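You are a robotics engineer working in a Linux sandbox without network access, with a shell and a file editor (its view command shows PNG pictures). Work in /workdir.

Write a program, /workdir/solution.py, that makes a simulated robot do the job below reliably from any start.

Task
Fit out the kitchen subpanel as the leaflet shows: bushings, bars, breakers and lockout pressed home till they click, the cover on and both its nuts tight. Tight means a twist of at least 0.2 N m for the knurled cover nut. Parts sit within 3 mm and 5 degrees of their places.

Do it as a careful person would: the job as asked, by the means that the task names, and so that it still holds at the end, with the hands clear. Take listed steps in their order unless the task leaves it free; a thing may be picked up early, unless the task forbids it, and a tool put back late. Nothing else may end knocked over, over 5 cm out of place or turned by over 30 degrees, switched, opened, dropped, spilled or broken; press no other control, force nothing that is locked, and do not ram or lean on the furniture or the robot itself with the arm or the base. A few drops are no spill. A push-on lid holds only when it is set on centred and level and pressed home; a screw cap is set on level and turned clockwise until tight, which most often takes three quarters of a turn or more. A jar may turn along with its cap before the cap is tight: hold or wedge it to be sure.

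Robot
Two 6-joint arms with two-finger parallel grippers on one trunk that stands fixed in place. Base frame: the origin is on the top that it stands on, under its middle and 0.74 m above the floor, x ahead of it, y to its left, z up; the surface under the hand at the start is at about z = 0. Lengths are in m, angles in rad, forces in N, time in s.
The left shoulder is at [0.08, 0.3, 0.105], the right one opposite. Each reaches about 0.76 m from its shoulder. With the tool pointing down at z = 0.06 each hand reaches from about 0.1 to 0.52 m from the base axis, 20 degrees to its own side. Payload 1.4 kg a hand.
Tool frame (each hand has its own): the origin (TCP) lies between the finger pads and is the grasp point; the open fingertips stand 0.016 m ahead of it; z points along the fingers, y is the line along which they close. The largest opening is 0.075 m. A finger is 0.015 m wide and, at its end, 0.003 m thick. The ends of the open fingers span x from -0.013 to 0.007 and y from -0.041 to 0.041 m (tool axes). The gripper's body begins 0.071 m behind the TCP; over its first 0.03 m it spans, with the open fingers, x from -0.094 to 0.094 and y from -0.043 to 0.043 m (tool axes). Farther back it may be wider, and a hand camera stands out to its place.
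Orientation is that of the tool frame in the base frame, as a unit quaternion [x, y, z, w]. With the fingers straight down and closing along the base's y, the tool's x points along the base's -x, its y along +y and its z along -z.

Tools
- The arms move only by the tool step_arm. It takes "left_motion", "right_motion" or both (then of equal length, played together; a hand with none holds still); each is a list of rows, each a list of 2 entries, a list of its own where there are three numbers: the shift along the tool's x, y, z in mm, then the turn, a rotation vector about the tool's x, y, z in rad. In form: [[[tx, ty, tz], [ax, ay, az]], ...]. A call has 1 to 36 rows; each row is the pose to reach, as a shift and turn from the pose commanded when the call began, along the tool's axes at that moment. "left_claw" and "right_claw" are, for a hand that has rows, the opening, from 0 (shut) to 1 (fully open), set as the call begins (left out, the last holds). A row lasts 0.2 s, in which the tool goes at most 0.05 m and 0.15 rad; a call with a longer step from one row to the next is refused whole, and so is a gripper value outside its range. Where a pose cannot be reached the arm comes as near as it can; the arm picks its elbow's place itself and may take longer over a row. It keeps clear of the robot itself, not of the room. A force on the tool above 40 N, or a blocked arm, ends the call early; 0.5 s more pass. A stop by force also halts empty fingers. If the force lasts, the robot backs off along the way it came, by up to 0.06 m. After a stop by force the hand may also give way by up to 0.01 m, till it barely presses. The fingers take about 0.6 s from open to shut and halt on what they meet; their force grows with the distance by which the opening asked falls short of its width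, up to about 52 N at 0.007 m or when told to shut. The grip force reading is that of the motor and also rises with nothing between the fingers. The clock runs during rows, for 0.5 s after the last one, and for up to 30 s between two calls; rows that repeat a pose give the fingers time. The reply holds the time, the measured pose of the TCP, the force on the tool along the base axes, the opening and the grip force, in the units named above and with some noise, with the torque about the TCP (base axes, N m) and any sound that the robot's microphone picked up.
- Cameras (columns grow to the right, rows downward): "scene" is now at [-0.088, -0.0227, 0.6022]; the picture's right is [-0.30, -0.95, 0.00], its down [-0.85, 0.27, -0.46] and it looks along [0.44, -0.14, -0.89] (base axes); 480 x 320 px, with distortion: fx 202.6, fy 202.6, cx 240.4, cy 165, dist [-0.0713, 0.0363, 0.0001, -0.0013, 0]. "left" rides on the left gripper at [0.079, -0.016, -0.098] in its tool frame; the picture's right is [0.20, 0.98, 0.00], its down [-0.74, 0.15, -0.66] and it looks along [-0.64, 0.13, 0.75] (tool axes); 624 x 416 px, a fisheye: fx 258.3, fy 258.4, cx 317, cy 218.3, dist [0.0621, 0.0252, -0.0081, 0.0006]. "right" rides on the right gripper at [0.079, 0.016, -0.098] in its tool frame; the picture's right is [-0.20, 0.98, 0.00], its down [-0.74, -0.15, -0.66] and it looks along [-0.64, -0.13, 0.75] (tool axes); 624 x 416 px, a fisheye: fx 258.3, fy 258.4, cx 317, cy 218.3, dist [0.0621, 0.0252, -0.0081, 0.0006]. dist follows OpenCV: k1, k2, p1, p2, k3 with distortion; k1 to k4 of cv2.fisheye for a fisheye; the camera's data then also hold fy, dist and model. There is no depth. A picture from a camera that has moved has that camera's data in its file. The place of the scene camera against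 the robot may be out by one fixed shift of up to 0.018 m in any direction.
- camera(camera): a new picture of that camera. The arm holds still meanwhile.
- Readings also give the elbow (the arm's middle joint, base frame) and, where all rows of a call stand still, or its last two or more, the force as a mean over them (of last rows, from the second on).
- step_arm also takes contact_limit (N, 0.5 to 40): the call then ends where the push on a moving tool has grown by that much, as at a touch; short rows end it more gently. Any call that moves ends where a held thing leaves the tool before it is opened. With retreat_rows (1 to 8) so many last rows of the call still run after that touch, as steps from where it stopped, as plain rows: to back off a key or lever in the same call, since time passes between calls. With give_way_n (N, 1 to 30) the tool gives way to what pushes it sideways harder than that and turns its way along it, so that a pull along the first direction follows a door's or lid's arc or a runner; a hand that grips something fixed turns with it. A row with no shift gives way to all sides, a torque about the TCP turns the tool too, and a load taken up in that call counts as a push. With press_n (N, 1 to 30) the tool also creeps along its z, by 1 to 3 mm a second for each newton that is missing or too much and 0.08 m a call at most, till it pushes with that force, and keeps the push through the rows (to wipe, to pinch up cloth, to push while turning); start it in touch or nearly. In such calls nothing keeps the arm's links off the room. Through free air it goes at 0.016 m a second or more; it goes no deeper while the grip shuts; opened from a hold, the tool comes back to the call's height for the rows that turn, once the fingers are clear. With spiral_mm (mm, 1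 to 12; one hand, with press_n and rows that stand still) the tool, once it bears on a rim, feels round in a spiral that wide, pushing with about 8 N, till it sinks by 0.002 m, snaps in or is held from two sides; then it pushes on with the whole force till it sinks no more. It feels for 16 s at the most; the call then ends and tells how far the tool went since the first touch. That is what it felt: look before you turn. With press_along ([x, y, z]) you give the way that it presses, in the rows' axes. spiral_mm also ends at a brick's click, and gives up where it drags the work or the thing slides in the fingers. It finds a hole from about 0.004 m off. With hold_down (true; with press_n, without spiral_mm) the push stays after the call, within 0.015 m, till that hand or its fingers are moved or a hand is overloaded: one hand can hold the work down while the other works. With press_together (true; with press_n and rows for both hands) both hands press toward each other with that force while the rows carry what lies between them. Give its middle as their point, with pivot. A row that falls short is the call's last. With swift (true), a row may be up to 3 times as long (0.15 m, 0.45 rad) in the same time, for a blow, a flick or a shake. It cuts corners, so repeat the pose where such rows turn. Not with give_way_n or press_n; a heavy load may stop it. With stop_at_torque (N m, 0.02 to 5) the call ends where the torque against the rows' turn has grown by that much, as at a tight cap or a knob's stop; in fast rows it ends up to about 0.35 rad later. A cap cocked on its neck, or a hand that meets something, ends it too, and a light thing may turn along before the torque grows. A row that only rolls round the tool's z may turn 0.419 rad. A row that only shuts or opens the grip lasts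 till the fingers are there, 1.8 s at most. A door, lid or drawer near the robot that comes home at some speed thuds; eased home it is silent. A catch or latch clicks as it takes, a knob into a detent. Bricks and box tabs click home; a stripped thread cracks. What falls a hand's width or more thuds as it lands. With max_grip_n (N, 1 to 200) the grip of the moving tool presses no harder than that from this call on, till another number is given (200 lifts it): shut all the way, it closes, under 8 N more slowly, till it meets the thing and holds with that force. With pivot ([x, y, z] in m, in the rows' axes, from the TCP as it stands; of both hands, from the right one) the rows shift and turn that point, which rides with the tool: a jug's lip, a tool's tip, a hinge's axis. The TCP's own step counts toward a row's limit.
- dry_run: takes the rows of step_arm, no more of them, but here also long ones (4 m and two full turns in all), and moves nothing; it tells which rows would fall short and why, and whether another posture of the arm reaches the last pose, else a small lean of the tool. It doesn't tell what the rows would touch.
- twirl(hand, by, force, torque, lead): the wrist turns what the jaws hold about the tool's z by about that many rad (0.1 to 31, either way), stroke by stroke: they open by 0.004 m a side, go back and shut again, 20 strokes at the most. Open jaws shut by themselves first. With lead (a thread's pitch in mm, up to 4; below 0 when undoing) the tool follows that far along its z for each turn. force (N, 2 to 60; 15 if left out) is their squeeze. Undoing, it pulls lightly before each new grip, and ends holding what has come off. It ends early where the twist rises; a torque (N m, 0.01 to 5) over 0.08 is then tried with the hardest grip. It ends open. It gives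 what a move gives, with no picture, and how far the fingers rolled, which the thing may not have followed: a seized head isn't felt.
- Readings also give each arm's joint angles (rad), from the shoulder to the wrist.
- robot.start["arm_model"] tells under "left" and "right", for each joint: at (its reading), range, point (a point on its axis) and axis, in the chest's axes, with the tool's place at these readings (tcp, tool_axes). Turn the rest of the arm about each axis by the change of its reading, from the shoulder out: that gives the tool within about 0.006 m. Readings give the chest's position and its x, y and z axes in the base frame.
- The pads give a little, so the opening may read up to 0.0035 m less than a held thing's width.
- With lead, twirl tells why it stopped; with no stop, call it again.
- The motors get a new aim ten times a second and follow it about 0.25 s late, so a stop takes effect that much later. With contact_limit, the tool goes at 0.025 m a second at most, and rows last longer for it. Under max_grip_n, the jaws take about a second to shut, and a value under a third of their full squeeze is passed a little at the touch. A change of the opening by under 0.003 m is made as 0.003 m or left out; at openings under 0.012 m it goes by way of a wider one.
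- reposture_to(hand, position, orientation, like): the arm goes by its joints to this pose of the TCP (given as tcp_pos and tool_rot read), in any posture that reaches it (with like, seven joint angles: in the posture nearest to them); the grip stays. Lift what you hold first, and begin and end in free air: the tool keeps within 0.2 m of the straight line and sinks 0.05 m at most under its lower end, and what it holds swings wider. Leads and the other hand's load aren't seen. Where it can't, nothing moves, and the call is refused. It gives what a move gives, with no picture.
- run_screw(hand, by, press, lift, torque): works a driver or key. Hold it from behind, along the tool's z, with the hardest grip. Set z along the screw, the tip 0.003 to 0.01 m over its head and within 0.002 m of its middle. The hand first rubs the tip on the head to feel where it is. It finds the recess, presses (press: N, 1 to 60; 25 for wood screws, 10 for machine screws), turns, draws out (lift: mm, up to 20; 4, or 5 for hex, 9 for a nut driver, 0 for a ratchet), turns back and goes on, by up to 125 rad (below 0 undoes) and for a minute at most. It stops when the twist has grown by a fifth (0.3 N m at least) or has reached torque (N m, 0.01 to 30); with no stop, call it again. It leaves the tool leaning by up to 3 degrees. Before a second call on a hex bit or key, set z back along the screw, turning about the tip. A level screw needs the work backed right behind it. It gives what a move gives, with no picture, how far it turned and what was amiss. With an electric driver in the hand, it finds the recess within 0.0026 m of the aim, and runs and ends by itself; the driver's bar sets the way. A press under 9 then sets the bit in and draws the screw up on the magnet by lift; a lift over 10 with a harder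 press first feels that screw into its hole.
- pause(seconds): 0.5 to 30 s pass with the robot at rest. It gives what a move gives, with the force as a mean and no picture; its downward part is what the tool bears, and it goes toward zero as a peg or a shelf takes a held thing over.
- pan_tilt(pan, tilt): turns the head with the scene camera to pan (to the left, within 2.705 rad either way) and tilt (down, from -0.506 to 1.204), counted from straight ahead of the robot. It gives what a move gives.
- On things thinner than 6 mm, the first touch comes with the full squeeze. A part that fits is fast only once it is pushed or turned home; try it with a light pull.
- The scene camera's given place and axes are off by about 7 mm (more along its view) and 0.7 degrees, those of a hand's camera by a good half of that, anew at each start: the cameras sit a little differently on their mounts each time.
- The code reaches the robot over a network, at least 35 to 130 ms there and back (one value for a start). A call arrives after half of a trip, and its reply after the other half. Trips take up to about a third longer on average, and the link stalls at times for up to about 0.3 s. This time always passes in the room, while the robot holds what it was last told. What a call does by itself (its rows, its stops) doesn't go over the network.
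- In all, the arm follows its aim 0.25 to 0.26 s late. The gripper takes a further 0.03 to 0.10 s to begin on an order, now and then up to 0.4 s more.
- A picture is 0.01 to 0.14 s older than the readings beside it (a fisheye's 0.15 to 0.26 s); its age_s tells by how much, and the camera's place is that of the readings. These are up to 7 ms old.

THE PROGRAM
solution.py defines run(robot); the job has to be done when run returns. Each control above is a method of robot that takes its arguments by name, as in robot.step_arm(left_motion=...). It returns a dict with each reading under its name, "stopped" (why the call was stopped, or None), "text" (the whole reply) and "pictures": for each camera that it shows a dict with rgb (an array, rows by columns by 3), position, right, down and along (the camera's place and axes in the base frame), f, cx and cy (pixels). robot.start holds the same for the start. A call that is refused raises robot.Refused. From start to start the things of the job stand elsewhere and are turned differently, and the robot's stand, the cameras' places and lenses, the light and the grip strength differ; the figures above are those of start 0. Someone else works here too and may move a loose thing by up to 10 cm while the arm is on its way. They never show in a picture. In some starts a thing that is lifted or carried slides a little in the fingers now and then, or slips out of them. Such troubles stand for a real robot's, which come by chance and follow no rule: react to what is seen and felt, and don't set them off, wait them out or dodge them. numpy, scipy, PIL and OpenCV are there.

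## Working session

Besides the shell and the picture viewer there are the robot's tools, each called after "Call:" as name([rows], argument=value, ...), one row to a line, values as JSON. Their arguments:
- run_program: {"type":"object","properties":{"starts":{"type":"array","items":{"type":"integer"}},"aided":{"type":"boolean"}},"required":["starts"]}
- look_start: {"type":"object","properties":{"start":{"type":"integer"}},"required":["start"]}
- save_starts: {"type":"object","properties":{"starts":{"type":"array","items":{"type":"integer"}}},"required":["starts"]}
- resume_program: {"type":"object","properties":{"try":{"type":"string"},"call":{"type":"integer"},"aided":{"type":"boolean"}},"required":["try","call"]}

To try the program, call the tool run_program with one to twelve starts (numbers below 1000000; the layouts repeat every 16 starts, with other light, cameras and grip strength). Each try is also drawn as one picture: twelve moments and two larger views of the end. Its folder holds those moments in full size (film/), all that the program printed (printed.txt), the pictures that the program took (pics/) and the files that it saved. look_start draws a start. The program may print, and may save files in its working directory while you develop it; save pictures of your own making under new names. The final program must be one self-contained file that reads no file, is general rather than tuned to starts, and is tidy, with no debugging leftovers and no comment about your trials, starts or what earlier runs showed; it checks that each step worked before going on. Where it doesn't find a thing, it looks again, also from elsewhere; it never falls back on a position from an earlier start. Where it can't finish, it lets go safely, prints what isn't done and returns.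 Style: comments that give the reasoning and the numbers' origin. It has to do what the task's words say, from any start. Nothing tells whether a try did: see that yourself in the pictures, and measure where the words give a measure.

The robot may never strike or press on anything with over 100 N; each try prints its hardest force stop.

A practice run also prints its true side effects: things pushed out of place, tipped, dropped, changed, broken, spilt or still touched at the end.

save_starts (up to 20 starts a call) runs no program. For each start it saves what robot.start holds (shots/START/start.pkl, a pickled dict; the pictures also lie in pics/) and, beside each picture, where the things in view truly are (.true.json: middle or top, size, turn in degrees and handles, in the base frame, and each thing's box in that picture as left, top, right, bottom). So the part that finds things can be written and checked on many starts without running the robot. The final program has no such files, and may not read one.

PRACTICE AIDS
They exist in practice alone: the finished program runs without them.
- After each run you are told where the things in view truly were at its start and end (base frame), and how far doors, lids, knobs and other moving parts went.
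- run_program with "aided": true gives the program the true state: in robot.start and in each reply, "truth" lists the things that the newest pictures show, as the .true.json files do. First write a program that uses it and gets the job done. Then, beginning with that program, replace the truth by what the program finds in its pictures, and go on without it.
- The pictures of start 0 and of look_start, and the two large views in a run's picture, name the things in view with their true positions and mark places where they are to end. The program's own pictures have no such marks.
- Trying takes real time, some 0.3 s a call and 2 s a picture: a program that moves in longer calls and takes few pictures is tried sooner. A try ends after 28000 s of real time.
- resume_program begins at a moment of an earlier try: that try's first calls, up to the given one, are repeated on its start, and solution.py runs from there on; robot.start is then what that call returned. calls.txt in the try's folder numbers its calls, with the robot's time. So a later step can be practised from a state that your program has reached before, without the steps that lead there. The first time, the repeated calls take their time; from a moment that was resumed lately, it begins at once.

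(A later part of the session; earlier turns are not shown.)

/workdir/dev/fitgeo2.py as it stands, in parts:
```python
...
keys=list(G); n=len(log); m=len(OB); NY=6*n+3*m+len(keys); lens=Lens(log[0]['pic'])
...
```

```bash
cd /workdir; cat dev/fitgeo.py; cat dev/show.py dev/tile.py; cat shots/0/*.true.json | head -60; ls shots/0 shots/0/pics
```

```text
import sys,pickle,json; sys.path.insert(0,'/workdir/dev')
exec(open('/workdir/src/a_geom.py').read()); exec(open('/workdir/dev/shapes_dev.py').read())
np.set_printoptions(suppress=True,linewidth=170)
G=dict(hx=98,hy=136,wall=2,rim=61,floor=19,hole_x=-68,hole_p=58.5,hole_r=10.5,
 ho_x=-29.5,ho_y=52,ho_hx=11.5,ho_hy=45,ho_z=25,ho_w=3,ho_f=19.5,
 r_x0=1,r_x1=89,r_w=3,r_hy=119,r_z=28,r_f=19.6,rib_z=25,rib_w=2,pitch=28.6,cu0=51,cu1=73,cu_y=106,
 st_x=-30,st_y=119,po_r=6,st_r=3,st_z=76,
 b_hx=38,b_hy=12.5,b_z=42,t_x0=-23,t_x1=23,t_hy=12.2,t_z=57,h_x0=-15,h_x1=-5,h_hy=5,h_z=67,sc_x=-30,sc_r=3.5,m_hy=26.5,mt_hy=26,mh_hy=21,mh_x0=-15,mh_x1=-5,ms_y=14,
 bu_r=15,bu_z=21,bu_z0=11,bu_s=10,bu_i=8,
 l_hx=8,l_hy=24,l_z=16,ba_hx=7,ba_hy=40,ba_z=10,bt_hx=4.5,bt_hy=38,bt_z=20.5,n_r=13,n_z=14,n_i=3,
 c_hx=105,c_hy=140,c_z=2,w_x0=21,w_x1=69,w_y=114,ch_x0=-11,ch_x1=1,ch_y=30,ch_z=30,la_x0=-72,la_x1=-42,la_y=42,s_x0=74,s_x1=84,s_y=112,c_hole_x=-30,c_hole_y=119,c_hole_r=4)
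def solids(G):
    g=type('g',(),G); S={}
    b=[block('grey',-g.hx,g.hx,-g.hy,g.hy,g.floor-3,g.floor)]
    for s in (-1,1):
        b+=[block('grey',*sorted((s*g.hx,s*(g.hx-g.wall))),-g.hy,g.hy,g.floor-3,g.rim),block('grey',-g.hx,g.hx,*sorted((s*g.hy,s*(g.hy-g.wall))),g.floor-3,g.rim)]
        c='white' if s>0 else 'green'; x0,x1,y0,y1=g.ho_x-g.ho_hx,g.ho_x+g.ho_hx,s*g.ho_y-g.ho_hy,s*g.ho_y+g.ho_hy
        b+=[block(c,x0+1,x1-1,y0+1,y1-1,g.floor,g.ho_f,0),block(c,x0,x0+g.ho_w,y0,y1,g.floor,g.ho_z),block(c,x1-g.ho_w,x1,y0,y1,g.floor,g.ho_z),block(c,x0,x1,y0,y0+g.ho_w,g.floor,g.ho_z),block(c,x0,x1,y1-g.ho_w,y1,g.floor,g.ho_z)]
        b+=[disc('grey',g.st_x,s*g.st_y,g.po_r,g.floor,g.rim),disc('white',g.st_x,s*g.st_y,g.st_r,g.rim,g.st_z)]
    b+=[disc('dark',g.hole_x,k*g.hole_p,g.hole_r,g.floor,g.floor+0.05) for k in (-1.5,-0.5,0.5,1.5)]
    b+=[block('black',g.r_x0,g.r_x1,-4*g.pitch,4*g.pitch,g.floor,g.r_f,0),block('black',g.r_x0,g.r_x0+g.r_w,-g.r_hy,g.r_hy,g.floor,g.r_z),block('black',g.r_x1-g.r_w,g.r_x1,-g.r_hy,g.r_hy,g.floor,g.r_z)]
    b+=[block('copper',g.cu0,g.cu1,-g.cu_y,g.cu_y,g.r_f,g.r_f+0.3)]
    b+=[block('black',g.r_x0+1,g.r_x1-1,k*g.pitch-g.rib_w/2,k*g.pitch+g.rib_w/2,g.floor,g.rib_z) for k in (-4,-3,-2,-1,0,1,2,4)]
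    S['box']=b
    for n,cb,ct in (('yellow','black','yellow'),('blue','black','blue'),('white','white','white')):
        S[n]=[block(cb,-g.b_hx,g.b_hx,-g.b_hy,g.b_hy,0,g.b_z),block(ct,g.t_x0,g.t_x1,-g.t_hy,g.t_hy,g.b_z,g.t_z),block('black',g.h_x0,g.h_x1,-g.h_hy,g.h_hy,g.t_z,g.h_z),disc('steel',g.sc_x,0,g.sc_r,g.b_z,g.b_z+0.4)]
    S['main']=[block('black',-g.b_hx,g.b_hx,-g.m_hy,g.m_hy,0,g.b_z),block('black',g.t_x0,g.t_x1,-g.mt_hy,g.mt_hy,g.b_z,g.t_z),block('black',g.mh_x0,g.mh_x1,-g.mh_hy,g.mh_hy,g.t_z,g.h_z)]+[disc('steel',g.sc_x,s*g.ms_y,g.sc_r,g.b_z,g.b_z+0.4) for s in (-1,1)]
    S['bushing']=[disc('orange',0,0,g.bu_s,0,g.bu_z0),disc('orange',0,0,g.bu_r,g.bu_z0,g.bu_z),disc('dark',0,0,g.bu_i,g.bu_z,g.bu_z+0.05)]
    S['lockout']=[block('red',-g.l_hx,g.l_hx,-g.l_hy,g.l_hy,0,g.l_z)]
    for n,c in (('neutral','white'),('ground','green')): S[n]=[block(c,-g.ba_hx,g.ba_hx,-g.ba_hy,g.ba_hy,0,g.ba_z),block('steel',-g.bt_hx,g.bt_hx,-g.bt_hy,g.bt_hy,g.ba_z,g.bt_z)]
    S['nut']=[disc('brass',0,0,g.n_r,0,g.n_z),disc('dark',0,0,g.n_i,g.n_z,g.n_z+0.05)]
    S['cover']=[block('grey',-g.c_hx,g.w_x0,-g.c_hy,g.c_hy,0,g.c_z),block('grey',g.w_x1,g.c_hx,-g.c_hy,g.c_hy,0,g.c_z),block('grey',g.w_x0,g.w_x1,g.w_y,g.c_hy,0,g.c_z),block('grey',g.w_x0,g.w_x1,-g.c_hy,-g.w_y,0,g.c_z),
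      block('black',g.ch_x0,g.ch_x1,-g.ch_y,g.ch_y,g.c_z,g.ch_z),block('label',g.la_x0,g.la_x1,-g.la_y,g.la_y,g.c_z,g.c_z+0.1),block('white',g.s_x0,g.s_x1,-g.s_y,g.s_y,g.c_z,g.c_z+0.1)]+[disc('wood',g.c_hole_x,s*g.c_hole_y,g.c_hole_r,g.c_z,g.c_z+0.05) for s in (-1,1)]
    return S
log=pickle.load(open('/workdir/runs/005_start0/log.pkl','rb')); P,R,X,good=pickle.load(open('/workdir/tmp/ba2.pkl','rb'))
CT=[pose(p,r) for p,r in zip(P,R)]
NAME={'subpanel cover':'cover','cable bushing':'bushing','white neutral bar':'neutral','green ground bar':'ground','wide main breaker':'main','yellow topped breaker':'yellow','blue topped breaker':'blue','white topped breaker':'white','knurled cover nut':'nut'}
truth=json.load(open('/workdir/shots/0/pics/000_scene.true.json'))['things']
OB=[[NAME[t['name']],t['centre'][0],t['centre'][1],(t['yaw']+90)*DEG] for t in truth]+[['box',0.335,-0.151,0.0],['lockout',0.177,-0.562,1.4]]
free={}
for side in ('left','right'):
    st=np.array([e['pic']['rgb'].mean(2) for e in log if e['side']==side])
    m=(np.percentile(st,90,axis=0)<85).astype(np.uint8); m=cv2.morphologyEx(m,cv2.MORPH_OPEN,np.ones((3,3))); free[side]=cv2.dilate(m,np.ones((7,7)))==0
def overlay(i,SH,sc=2,crop=None):
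    e=log[i];lens=Lens(e['pic']);scene=[(SH[o[0]],inv(CT[i])@flat(*o[1:])) for o in OB]
    im=cv2.resize(e['pic']['rgb'][...,::-1],None,fx=sc,fy=sc,interpolation=cv2.INTER_CUBIC); im=np.clip((im/255.)**0.7*270,0,255).astype(np.uint8)
    for k in range(len(OB)):
        v=visible(lens,free[e['side']],scene,k)
        for u in lens.pixel(apply(scene[k][1],v['P'])): cv2.circle(im,tuple(((u+0.5)*sc-0.5).round().astype(int)),1 if sc>2.5 else 0,(255,0,255),-1)
    im=im[::-1,::-1]
    if crop: im=im[crop[1]*sc:crop[3]*sc,crop[0]*sc:crop[2]*sc]
    return np.ascontiguousarray(im)
if __name__=='__main__':
    SH={k:Shape(v) for k,v in solids(G).items()}
    cv2.imwrite('/workdir/tmp/a.png',np.vstack([np.hstack([overlay(i,SH,2,(80,136,544,416)) for i in r]) for r in ((22,28),(9,2),(33,38))]))
import sys,cv2,numpy as np,pickle
# show.py log out cols scale crop(x0,y0,x1,y1 in upright picture) idx...
log=pickle.load(open(sys.argv[1],'rb')); out=sys.argv[2]; cols=int(sys.argv[3]); sc=float(sys.argv[4]); x0,y0,x1,y1=map(int,sys.argv[5].split(','))
ims=[]
for i in map(int,sys.argv[6:]):
    e=log[i]; im=e['pic']['rgb'][...,::-1]
    if e['pic']['model']=='fisheye': im=im[::-1,::-1]
    im=cv2.resize(im[y0:y1,x0:x1],None,fx=sc,fy=sc,interpolation=cv2.INTER_CUBIC if sc>1 else cv2.INTER_AREA)
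    cv2.putText(im,f"{i} {e['name']}",(4,14),0,0.5,(0,255,255),1); ims.append(im)
h=max(i.shape[0] for i in ims); w=max(i.shape[1] for i in ims)
ims=[cv2.copyMakeBorder(i,0,h-i.shape[0],0,w-i.shape[1],0) for i in ims]
while len(ims)%cols: ims.append(np.zeros_like(ims[0]))
cv2.imwrite(out,np.vstack([np.hstack(ims[i:i+cols]) for i in range(0,len(ims),cols)]))
import sys,cv2,numpy as np
# usage: tile.py out cols scale rot files...
out,cols,sc,rot=sys.argv[1],int(sys.argv[2]),float(sys.argv[3]),int(sys.argv[4])
ims=[]
for f in sys.argv[5:]:
    im=cv2.imread(f)
    if rot: im=im[::-1,::-1]
    im=cv2.resize(im,None,fx=sc,fy=sc,interpolation=cv2.INTER_CUBIC if sc>1 else cv2.INTER_AREA)
    cv2.putText(im,f.split('/')[-1][:-4],(4,14),0,0.5,(0,255,255),1)
    ims.append(im)
h=max(i.shape[0] for i in ims); w=max(i.shape[1] for i in ims)
ims=[cv2.copyMakeBorder(i,0,h-i.shape[0],0,w-i.shape[1],0) for i in ims]
while len(ims)%cols: ims.append(np.zeros_like(ims[0]))
cv2.imwrite(out,np.vstack([np.hstack(ims[i:i+cols]) for i in range(0,len(ims),cols)]))
shots/0:
pics
start.pkl

shots/0/pics:
000_left.json
000_left.png
000_left.true.json
000_right.json
000_right.png
000_right.true.json
000_scene.json
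000_scene.png
000_scene.true.jsoncat: 'shots/0/*.true.json': No such file or directory
```

```bash
cd /workdir; cat dev/fitgeo2.py; python -c "
import json
t=json.load(open('shots/0/pics/000_scene.true.json'));print(t.keys())
for x in t['things']: print(x)
"; python - <<'E'
import pickle
s=pickle.load(open('/workdir/shots/0/start.pkl','rb'))
print(s.keys()); print(s['arm_model']); print({k:v for k,v in s['pictures']['right'].items() if k!='rgb'})
E
python dev/tile.py tmp/a.png 3 1.3 0 shots/{0,1,2,3,4,5,6,7,8}/pics/000_scene.png
```

```text
import os; os.environ['OMP_NUM_THREADS']='1'
src=open('/workdir/dev/fitgeo.py').read().replace("if __name__=='__main__':","if False:"); exec(src)
import scipy.sparse as sp
OB[-1][1]+=0.006
G.update(ch_x0=-14,ch_x1=-2,w_x0=24,w_x1=72,s_x0=76,s_x1=86,c_hole_x=-27)
if os.path.exists('/workdir/tmp/geo.pkl') and len(sys.argv)>1:
    G0,OB,CT,X=pickle.load(open('/workdir/tmp/geo.pkl','rb')); G.update(G0); exec(sys.argv[1])
obs,_=pickle.load(open('/workdir/tmp/tracks.pkl','rb')); obs=obs[good[obs[:,1].astype(int)]]
ids,pi=np.unique(obs[:,1].astype(int),return_inverse=True); ci=obs[:,0].astype(int); uvs=obs[:,2:]
if len(X)!=len(ids): X=X[ids]
keys=list(G); n=len(log); m=len(OB); NY=6*n+3*m+len(keys); lens=Lens(log[0]['pic'])
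imgs=[e['pic']['rgb'].astype(np.float32) for e in log]
T0=np.array([[t['centre'][0],t['centre'][1],(t['yaw']+90)*DEG] for t in truth])
for it,reach in enumerate((5,4,3,3,2,2,2,2) if len(sys.argv)<2 else (3,3,2,2,2)):
    S=solids(G); SH={k:Shape(v) for k,v in S.items()}
    dS={}
    for j,key in enumerate(keys):
        G2=dict(G);G2[key]+=0.01;S2=solids(G2)
        for k in S:
            if any(np.abs(a[2]-b[2]).max()+np.abs(a[3]-b[3]).max()>0 for a,b in zip(S[k],S2[k])): dS.setdefault(k,[]).append((j,Shape(S2[k],counts=SH[k].counts)))
    H=np.zeros((NY,NY));g=np.zeros(NY);stat={}
    for i in range(n):
        scene=[(SH[o[0]],inv(CT[i])@flat(*o[1:])) for o in OB]
        for k,o in enumerate(OB):
            Tc=scene[k][1]
            if norm(Tc[:3,3])>(0.42 if o[0] in('box','cover') else 0.36): continue
            v=visible(lens,free[log[i]['side']],scene,k)
            if len(v['P'])<8: continue
            Xc=apply(Tc,v['P']);uv=lens.pixel(Xc);off,w=find_edges(imgs[i],uv,v['N'],v['diff'],reach)
            A=np.einsum('na,nak->nk',v['N'],lens.slope(Xc));J=np.zeros((len(A),NY))
            J[:,6*i:6*i+6]=-np.c_[A,np.cross(Xc,A)];Ao=A@Tc[:3,:3]
            J[:,6*n+3*k:6*n+3*k+3]=np.c_[(A@CT[i][:3,:3].T)[:,:2],np.cross(v['P'],Ao)[:,2]]
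            eye=inv(Tc)[:3,3]
            for j,s2 in dS[o[0]]: J[:,6*n+3*m+j]=((s2.edges(eye)[0][v['idx']]-v['P'])*Ao).sum(1)/0.01
            ww=w*v['w']/(1+(off/(0.25*reach))**2)**2/0.5**2
            H+=(J*ww[:,None]).T@J;g+=J.T@(ww*off);stat.setdefault(o[0],[]).append(np.where(w>0,off,9))
    # tracks
    CTa=np.array(CT);Xc=np.einsum('nij,ni->nj',CTa[ci,:3,:3],X[pi]-CTa[ci,:3,3]);r=uvs-lens.pixel(Xc);D=lens.slope(Xc);w=np.sqrt(1/(1+(r**2).sum(1)/0.5**2))/0.3
    Jc=-np.concatenate([D,np.cross(Xc[:,None],D)],2)*w[:,None,None];JX=np.einsum('nak,njk->naj',D,CTa[ci,:3,:3])*w[:,None,None];rw=(r*w[:,None]).ravel()
    rows=np.arange(2*len(r)).reshape(-1,2,1)
    Jc=sp.csr_matrix((Jc.ravel(),((rows+np.zeros(6,int)).ravel(),((ci[:,None]*6+np.arange(6))[:,None]+np.zeros((1,2,1),int)).ravel())),shape=(2*len(r),NY))
    V=np.zeros((len(X),3,3));np.add.at(V,pi,np.einsum('nai,naj->nij',JX,JX));V+=np.eye(3)*10
    JX=sp.csr_matrix((JX.ravel(),((rows+np.zeros(3,int)).ravel(),((pi[:,None]*3+np.arange(3))[:,None]+np.zeros((1,2,1),int)).ravel())),shape=(2*len(r),3*len(X)))
    gx=JX.T@rw;wz=(np.abs(X[:,2])<0.0025)/(1+(X[:,2]/0.001)**2)/0.001**2;V[:,2,2]+=wz;gx[2::3]-=wz*X[:,2]
    Vi=sp.block_diag(list(np.linalg.inv(V)),format='csr');W=(Jc.T@JX)
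    H+=(Jc.T@Jc-W@Vi@W.T).toarray();g+=Jc.T@rw-W@(Vi@gx)
    pr=np.r_[np.tile([1/0.01]*3+[1/0.05]*3,n),np.full(3*m,1/0.02),np.full(len(keys),1/1.5)]**2;H+=np.diag(pr)
    for k in range(len(truth)):
        a=6*n+3*k;wt=1/np.array([0.0003,0.0003,0.3*DEG])**2;H[a:a+3,a:a+3]+=np.diag(wt);g[a:a+3]+=wt*(T0[k]-OB[k][1:])
    d=np.linalg.solve(H,g);X=X+(Vi@(gx-W.T@d)).reshape(-1,3)
    CT=[moved(T,d[6*i:6*i+6]) for i,T in enumerate(CT)]
    for k in range(m): OB[k][1:]=list(np.array(OB[k][1:])+d[6*n+3*k:6*n+3*k+3])
    for j,key in enumerate(keys): G[key]+=d[6*n+3*m+j]
    print(it,{k:(len(np.concatenate(v)),round(float((np.abs(np.concatenate(v))<0.7).mean()),2)) for k,v in stat.items()},flush=True)
sd=np.sqrt(np.diag(np.linalg.inv(H)))[6*n+3*m:]
print(', '.join(f'{k}={G[k]:.1f}'+('?' if s>0.3 else '') for k,s in zip(keys,sd)))
print([(o[0],((np.array(o[1:])-T0[k])*[1000,1000,1/DEG]).round(1).tolist()) for k,o in enumerate(OB[:-2])],OB[-2:])
pickle.dump((G,OB,CT,X),open('/workdir/tmp/geo.pkl','wb'))
SH={k:Shape(v) for k,v in solids(G).items()}
cv2.imwrite('/workdir/tmp/a.png',np.vstack([np.hstack([overlay(i,SH,3,c) for i,c in r]) for r in (((2,(200,150,510,370)),(33,(150,196,460,416))),((36,(150,196,460,416)),(38,(150,196,460,416))))]))
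dict_keys(['time_s', 'things'])
{'name': 'subpanel cover', 'centre': [0.284, 0.178, 0.015], 'size': [0.28, 0.21, 0.03], 'yaw': -111.0, 'tilt': 0, 'foot_top_z': [0.0, 0.03], 'box': [101, 140, 195, 200]}
{'name': 'cable bushing', 'centre': [0.182, -0.287, 0.011], 'size': [0.03, 0.03, 0.021], 'yaw': -65.0, 'tilt': 0, 'foot_top_z': [0.0, 0.021], 'box': [282, 151, 292, 161]}
{'name': 'cable bushing', 'centre': [0.152, -0.374, 0.011], 'size': [0.03, 0.03, 0.021], 'yaw': -94.0, 'tilt': 0, 'foot_top_z': [0.0, 0.021]}
{'name': 'cable bushing', 'centre': [0.175, -0.453, 0.011], 'size': [0.03, 0.03, 0.021], 'yaw': -76.0, 'tilt': 0, 'foot_top_z': [0.0, 0.021]}
{'name': 'cable bushing', 'centre': [0.244, -0.588, 0.011], 'size': [0.03, 0.03, 0.021], 'yaw': -120.0, 'tilt': 0, 'foot_top_z': [0.0, 0.021]}
{'name': 'white neutral bar', 'centre': [0.464, 0.069, 0.011], 'size': [0.08, 0.014, 0.022], 'yaw': -77.0, 'tilt': 0, 'foot_top_z': [0.0, 0.022], 'box': [163, 113, 184, 127]}
{'name': 'green ground bar', 'centre': [0.568, 0.144, 0.011], 'size': [0.08, 0.014, 0.022], 'yaw': -119.0, 'tilt': 0, 'foot_top_z': [0.0, 0.022], 'box': [142, 101, 162, 110]}
{'name': 'wide main breaker', 'centre': [0.425, -0.367, 0.034], 'size': [0.053, 0.076, 0.067], 'yaw': -106.0, 'tilt': 0, 'foot_top_z': [0.0, 0.067], 'box': [273, 89, 291, 111]}
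{'name': 'yellow topped breaker', 'centre': [0.326, -0.487, 0.034], 'size': [0.025, 0.076, 0.067], 'yaw': -91.0, 'tilt': 0, 'foot_top_z': [0.0, 0.067], 'box': [311, 101, 328, 123]}
{'name': 'blue topped breaker', 'centre': [0.315, -0.335, 0.034], 'size': [0.025, 0.076, 0.067], 'yaw': -105.0, 'tilt': 0, 'foot_top_z': [0.0, 0.067], 'box': [280, 111, 292, 134]}
{'name': 'white topped breaker', 'centre': [0.501, -0.511, 0.034], 'size': [0.025, 0.076, 0.067], 'yaw': -99.0, 'tilt': 0, 'foot_top_z': [0.0, 0.067], 'box': [299, 71, 312, 92]}
{'name': 'yellow topped breaker', 'centre': [0.453, -0.45, 0.034], 'size': [0.025, 0.076, 0.067], 'yaw': -99.0, 'tilt': 0, 'foot_top_z': [0.0, 0.067], 'box': [291, 80, 304, 102]}
{'name': 'yellow topped breaker', 'centre': [0.432, -0.569, 0.034], 'size': [0.025, 0.076, 0.067], 'yaw': -78.0, 'tilt': 0, 'foot_top_z': [0.0, 0.067], 'box': [315, 78, 334, 99]}
{'name': 'blue topped breaker', 'centre': [0.314, -0.416, 0.034], 'size': [0.025, 0.076, 0.067], 'yaw': -86.0, 'tilt': 0, 'foot_top_z': [0.0, 0.067], 'box': [296, 106, 314, 129]}
{'name': 'knurled cover nut', 'centre': [0.58, 0.051, 0.007], 'size': [0.026, 0.026, 0.014], 'yaw': -98.0, 'tilt': 0, 'foot_top_z': [0.0, 0.014], 'box': [170, 96, 178, 102]}
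{'name': 'knurled cover nut', 'centre': [0.652, 0.069, 0.007], 'size': [0.026, 0.026, 0.014], 'yaw': -125.0, 'tilt': 0, 'foot_top_z': [0.0, 0.014], 'box': [164, 85, 171, 92]}
dict_keys(['stopped', 'text', 'time', 'left_tcp_pos', 'left_tool_rot', 'left_force', 'left_torque', 'left_width', 'left_grasp_force', 'left_joint angles', 'left_elbow', 'right_tcp_pos', 'right_tool_rot', 'right_force', 'right_torque', 'right_width', 'right_grasp_force', 'right_joint angles', 'right_elbow', 'chest position', 'chest axes', 'head pan, tilt', 'pictures', 'arm_model'])
{'left': {'at': [0.00471, 0.43371, 0.0, 1.26728, 1.43885, 1.56539, 0.00855], 'range': [[-2.58309, 3.01942], [-1.53589, 2.05949], [0.0, 0.0], [0.03491, 3.05433], [-1.53589, 1.53589], [0.03491, 3.10669], [-2.05949, 2.05949]], 'point': [[0.06, 0.3, -0.0409], [0.08, 0.2999, 0.0], [0.08, 0.2999, 0.0], [0.1909, 0.2994, 0.2396], [0.4416, 0.2982, 0.2673], [0.4813, 0.298, 0.1933], [0.4418, 0.298, 0.158]], 'axis': [[0.0, 0.0, -1.0], [0.0048, 1.0, 0.0], [0.0, 0.0, 0.0], [0.0048, 1.0, 0.0], [0.0048, 1.0, 0.0], [1.0, -0.0048, 0.0017], [-0.0016, 0.0055, 1.0]], 'slides': [False, False, False, False, False, False, False], 'tcp': [0.398, 0.2971, 0.0269], 'tool_axes': [[-1.0, -0.0038, -0.0016], [-0.0038, 1.0, -0.0055], [0.0016, -0.0055, -1.0]]}, 'right': {'at': [-0.92869, 0.0452, 0.0, 1.75563, 1.33675, 1.57656, -0.92398], 'range': [[-2.58309, 3.01942], [-1.53589, 2.05949], [0.0, 0.0], [0.03491, 3.05433], [-1.53589, 1.53589], [0.03491, 3.10669], [-2.05949, 2.05949]], 'point': [[0.06, -0.3, -0.0409], [0.072, -0.316, 0.0], [0.072, -0.316, 0.0], [0.0791, -0.3256, 0.2638], [0.2302, -0.5276, 0.2663], [0.254, -0.5594, 0.1925], [0.2303, -0.528, 0.157]], 'axis': [[0.0, 0.0, 1.0], [0.8009, 0.5988, 0.0], [0.0, 0.0, 0.0], [0.8009, 0.5988, 0.0], [0.8009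, 0.5988, 0.0], [-0.5988, 0.8009, -0.004], [-0.0023, -0.0066, -1.0]], 'slides': [False, False, False, False, False, False, False], 'tcp': [0.186, -0.5287, 0.0261], 'tool_axes': [[-1.0, 0.0048, 0.0022], [0.0047, 1.0, -0.0067], [-0.0023, -0.0066, -1.0]]}}
{'position': array([ 0.1083, -0.512 ,  0.2287]), 'right': array([ 0.2089,  0.9779, -0.0068]), 'down': array([ 0.7389, -0.1533,  0.6562]), 'along': array([ 0.6407, -0.1421, -0.7545]), 'f': 258.3, 'cx': 317.0, 'cy': 218.3, 'fy': 258.4, 'dist': array([ 0.0621,  0.0252, -0.0081,  0.0006]), 'model': 'fisheye', 'age_s': 0.228}
```

View /workdir/tmp/a.png

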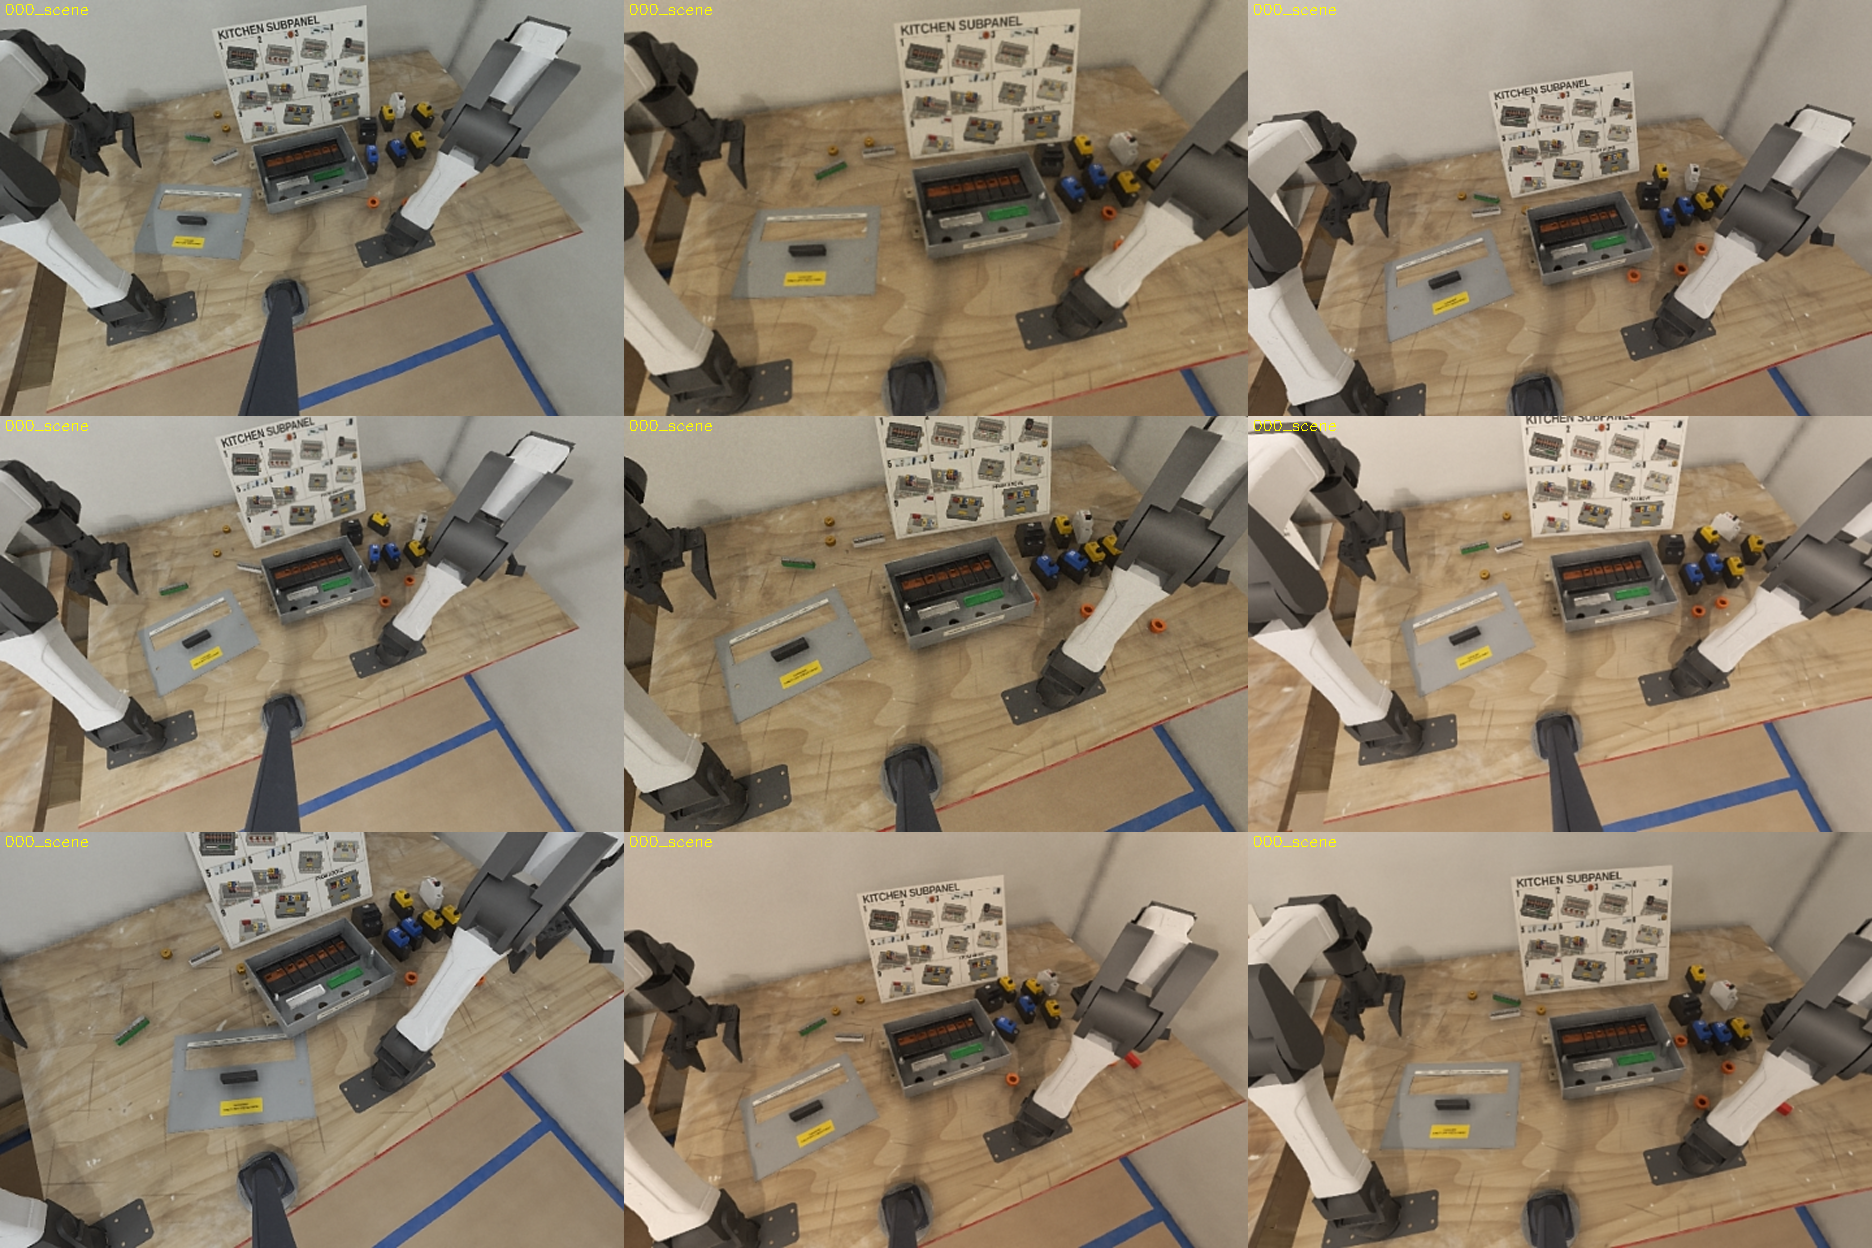

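```bash
cd /workdir; python dev/show.py runs/005_start0/log.pkl tmp/a.png 3 1 0,0,624,416 2 9 22 28 33 36 38 16 41; python - <<'E'
import json,glob,pickle
NAME={'subpanel cover':'cover','cable bushing':'bu','white neutral bar':'N','green ground bar':'G','wide main breaker':'M','yellow topped breaker':'Y','blue topped breaker':'B','white topped breaker':'W','knurled cover nut':'nut'}
for s in range(16):
    th={}
    for c in ('scene','left','right'):
        for t in json.load(open(f'/workdir/shots/{s}/pics/000_{c}.true.json'))['things']:
            th[(NAME.get(t['name'],t['name']),tuple(t['centre']))]=t['yaw']+90
    st=pickle.load(open(f'/workdir/shots/{s}/start.pkl','rb'))
    print(s,'L',st['left_tcp_pos'],'R',st['right_tcp_pos'],' '.join(f"{k[0]}({k[1][0]*1000:.0f},{k[1][1]*1000:.0f},{v:.0f})" for k,v in sorted(th.items())))
E
```

```text
0 L [0.398, 0.2971, 0.1318] R [0.1858, -0.5287, 0.131] B(314,-416,4) B(315,-335,-15) G(568,144,-29) M(425,-367,-16) N(464,69,13) W(501,-511,-9) Y(326,-487,-1) Y(432,-569,12) Y(453,-450,-9) bu(152,-374,-4) bu(175,-453,14) bu(182,-287,25) bu(244,-588,-30) cover(284,178,-21) nut(580,51,-8) nut(652,69,-35)
1 L [0.3976, 0.2972, 0.1327] R [0.1525, -0.5543, 0.1287] B(320,-402,11) B(344,-474,-7) G(516,121,22) M(429,-396,-12) N(551,0,-1) W(428,-597,4) Y(310,-532,-2) Y(331,-624,13) Y(437,-485,-2) bu(132,-349,12) bu(147,-527,-3) bu(174,-457,36) bu(258,-471,30) cover(309,168,-9) nut(580,113,-20) nut(591,21,32)
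2 L [0.399, 0.2973, 0.1154] R [0.1614, -0.5387, 0.1311] B(320,-422,-10) B(343,-492,-10) G(554,35,-31) M(425,-422,-15) N(498,40,-5) W(460,-590,-27) Y(343,-551,0) Y(358,-624,-1) Y(487,-496,-14) bu(150,-520,-13) bu(182,-394,-27) bu(197,-277,-30) bu(221,-474,11) cover(315,158,9) nut(474,-70,10) nut(582,106,14)
3 L [0.3998, 0.2976, 0.1092] R [0.1684, -0.5352, 0.1315] B(338,-449,-1) B(351,-394,-25) G(460,202,0) M(471,-376,-7) N(456,-31,-34) W(418,-603,-39) Y(322,-596,1) Y(323,-524,3) Y(476,-479,24) bu(170,-535,18) bu(172,-460,10) bu(199,-358,7) bu(241,-462,20) cover(279,160,11) nut(554,54,-30) nut(649,5,30)
4 L [0.3989, 0.2977, 0.1329] R [0.1632, -0.5369, 0.1312] B(314,-484,21) B(320,-414,7) G(550,124,-26) M(429,-431,-11) N(568,-56,-2) W(427,-581,-20) Y(323,-540,-4) Y(327,-596,4) Y(426,-517,-11) bu(115,-579,-19) bu(138,-484,-19) bu(198,-455,-14) bu(264,-354,-33) cover(322,167,11) nut(600,38,28) nut(675,28,36)
5 L [0.3978, 0.2972, 0.1321] R [0.1621, -0.5388, 0.1312] B(314,-417,-2) B(335,-485,-5) G(553,131,7) M(421,-405,-11) N(537,33,11) W(473,-602,25) Y(311,-535,-8) Y(374,-630,-18) Y(431,-519,10) bu(153,-475,-11) bu(219,-399,-21) bu(230,-470,32) bu(251,-619,-6) cover(280,171,15) nut(448,110,-5) nut(664,26,1)
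6 L [0.3983, 0.2975, 0.1321] R [0.0855, -0.6421, 0.1321] B(321,-517,1) B(332,-567,2) G(424,114,17) M(425,-501,-12) N(537,-105,3) W(423,-717,-11) Y(316,-683,-1) Y(327,-629,3) Y(424,-614,-7) bu(144,-624,-35) bu(181,-550,-1) bu(222,-720,18) bu(225,-486,-1) cover(214,-46,-24) nut(456,-164,12) nut(596,-24,-39)
7 L [0.3985, 0.297, 0.1167] R [0.1694, -0.5354, 0.1314] B(328,-377,32) B(376,-470,-5) G(537,121,21) M(453,-392,11) N(459,27,-22) W(455,-598,3) Y(336,-531,-11) Y(433,-530,7) Y(470,-458,3) bu(144,-463,-37) bu(146,-598,10) bu(187,-324,16) bu(209,-536,-19) cover(287,161,11) nut(572,50,-12) nut(595,-28,-32)
8 L [0.3993, 0.2976, 0.1254] R [0.162, -0.5369, 0.1307] B(319,-472,1) B(334,-427,-1) G(565,31,-30) M(428,-432,6) N(511,40,1) W(457,-560,9) Y(323,-527,4) Y(337,-639,-15) Y(530,-509,-5) bu(166,-358,-15) bu(209,-567,-8) bu(238,-460,10) bu(333,-380,21) cover(274,170,-10) nut(506,-57,14) nut(599,125,14)
9 L [0.3967, 0.2974, 0.1321] R [0.1631, -0.5374, 0.1313] B(191,-342,22) B(323,-424,2) G(538,146,-24) M(441,-404,38) N(481,-44,23) W(421,-584,29) Y(309,-596,-1) Y(310,-525,-14) Y(426,-502,6) bu(161,-448,-28) bu(191,-571,-24) bu(235,-474,25) bu(329,-364,8) cover(282,168,-29) nut(547,22,24) nut(606,35,26)
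10 L [0.3986, 0.2971, 0.132] R [0.1821, -0.5303, 0.1311] B(259,-398,1) B(271,-355,-2) G(464,200,-1) M(378,-351,-8) N(442,103,20) W(457,-513,-6) Y(261,-469,-5) Y(340,-550,3) Y(401,-429,3) bu(121,-491,1) bu(139,-417,11) bu(175,-310,2) bu(244,-533,37) cover(265,205,17) nut(400,-19,-11) nut(549,175,-28)
11 L [0.3984, 0.2975, 0.1237] R [0.1688, -0.5341, 0.1313] B(322,-442,1) B(336,-377,-5) G(504,88,-24) M(440,-365,23) N(421,47,-7) W(426,-568,29) Y(314,-496,5) Y(331,-568,2) Y(423,-470,-13) bu(157,-465,5) bu(162,-234,4) bu(240,-548,-23) bu(261,-362,9) cover(270,202,4) nut(561,64,23) nut(607,-21,-21)
12 L [0.3991, 0.2972, 0.1315] R [0.1636, -0.5378, 0.131] B(335,-421,16) B(336,-484,3) G(448,220,33) M(434,-409,-6) N(428,112,16) W(513,-577,14) Y(325,-534,-11) Y(356,-590,-2) Y(444,-490,-8) bu(121,-500,31) bu(167,-427,24) bu(212,-356,6) bu(297,-642,24) cover(273,156,-2) nut(432,25,9) nut(677,20,-34)
13 L [0.3967, 0.2976, 0.1331] R [0.1608, -0.539, 0.1319] B(310,-380,4) B(318,-474,-10) G(520,129,-5) M(435,-398,18) N(549,16,22) W(549,-561,1) Y(332,-543,13) Y(413,-613,7) Y(422,-482,-16) bu(178,-518,0) bu(196,-596,-34) bu(196,-365,-3) bu(198,-465,35) cover(268,164,-9) nut(428,120,34) nut(620,9,8)
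14 L [0.3989, 0.2971, 0.1317] R [0.1659, -0.5374, 0.1314] B(341,-465,-6) B(378,-411,-14) G(539,159,-35) M(470,-326,2) N(486,52,-1) W(447,-598,-13) Y(317,-531,6) Y(350,-606,-27) Y(439,-496,14) bu(151,-306,-30) bu(190,-494,-19) bu(243,-551,-20) bu(292,-385,-27) cover(331,175,-12) nut(531,40,-27) nut(619,15,23)
15 L [0.3992, 0.2973, 0.1139] R [0.1612, -0.5388, 0.1313] B(311,-395,-9) B(323,-478,-1) G(475,71,-2) M(428,-409,20) N(525,14,-26) W(502,-579,-4) Y(334,-532,8) Y(338,-636,18) Y(452,-532,1) bu(143,-360,-13) bu(153,-461,21) bu(223,-611,-14) bu(233,-448,2) cover(318,161,12) nut(443,-93,4) nut(602,71,-26)
```

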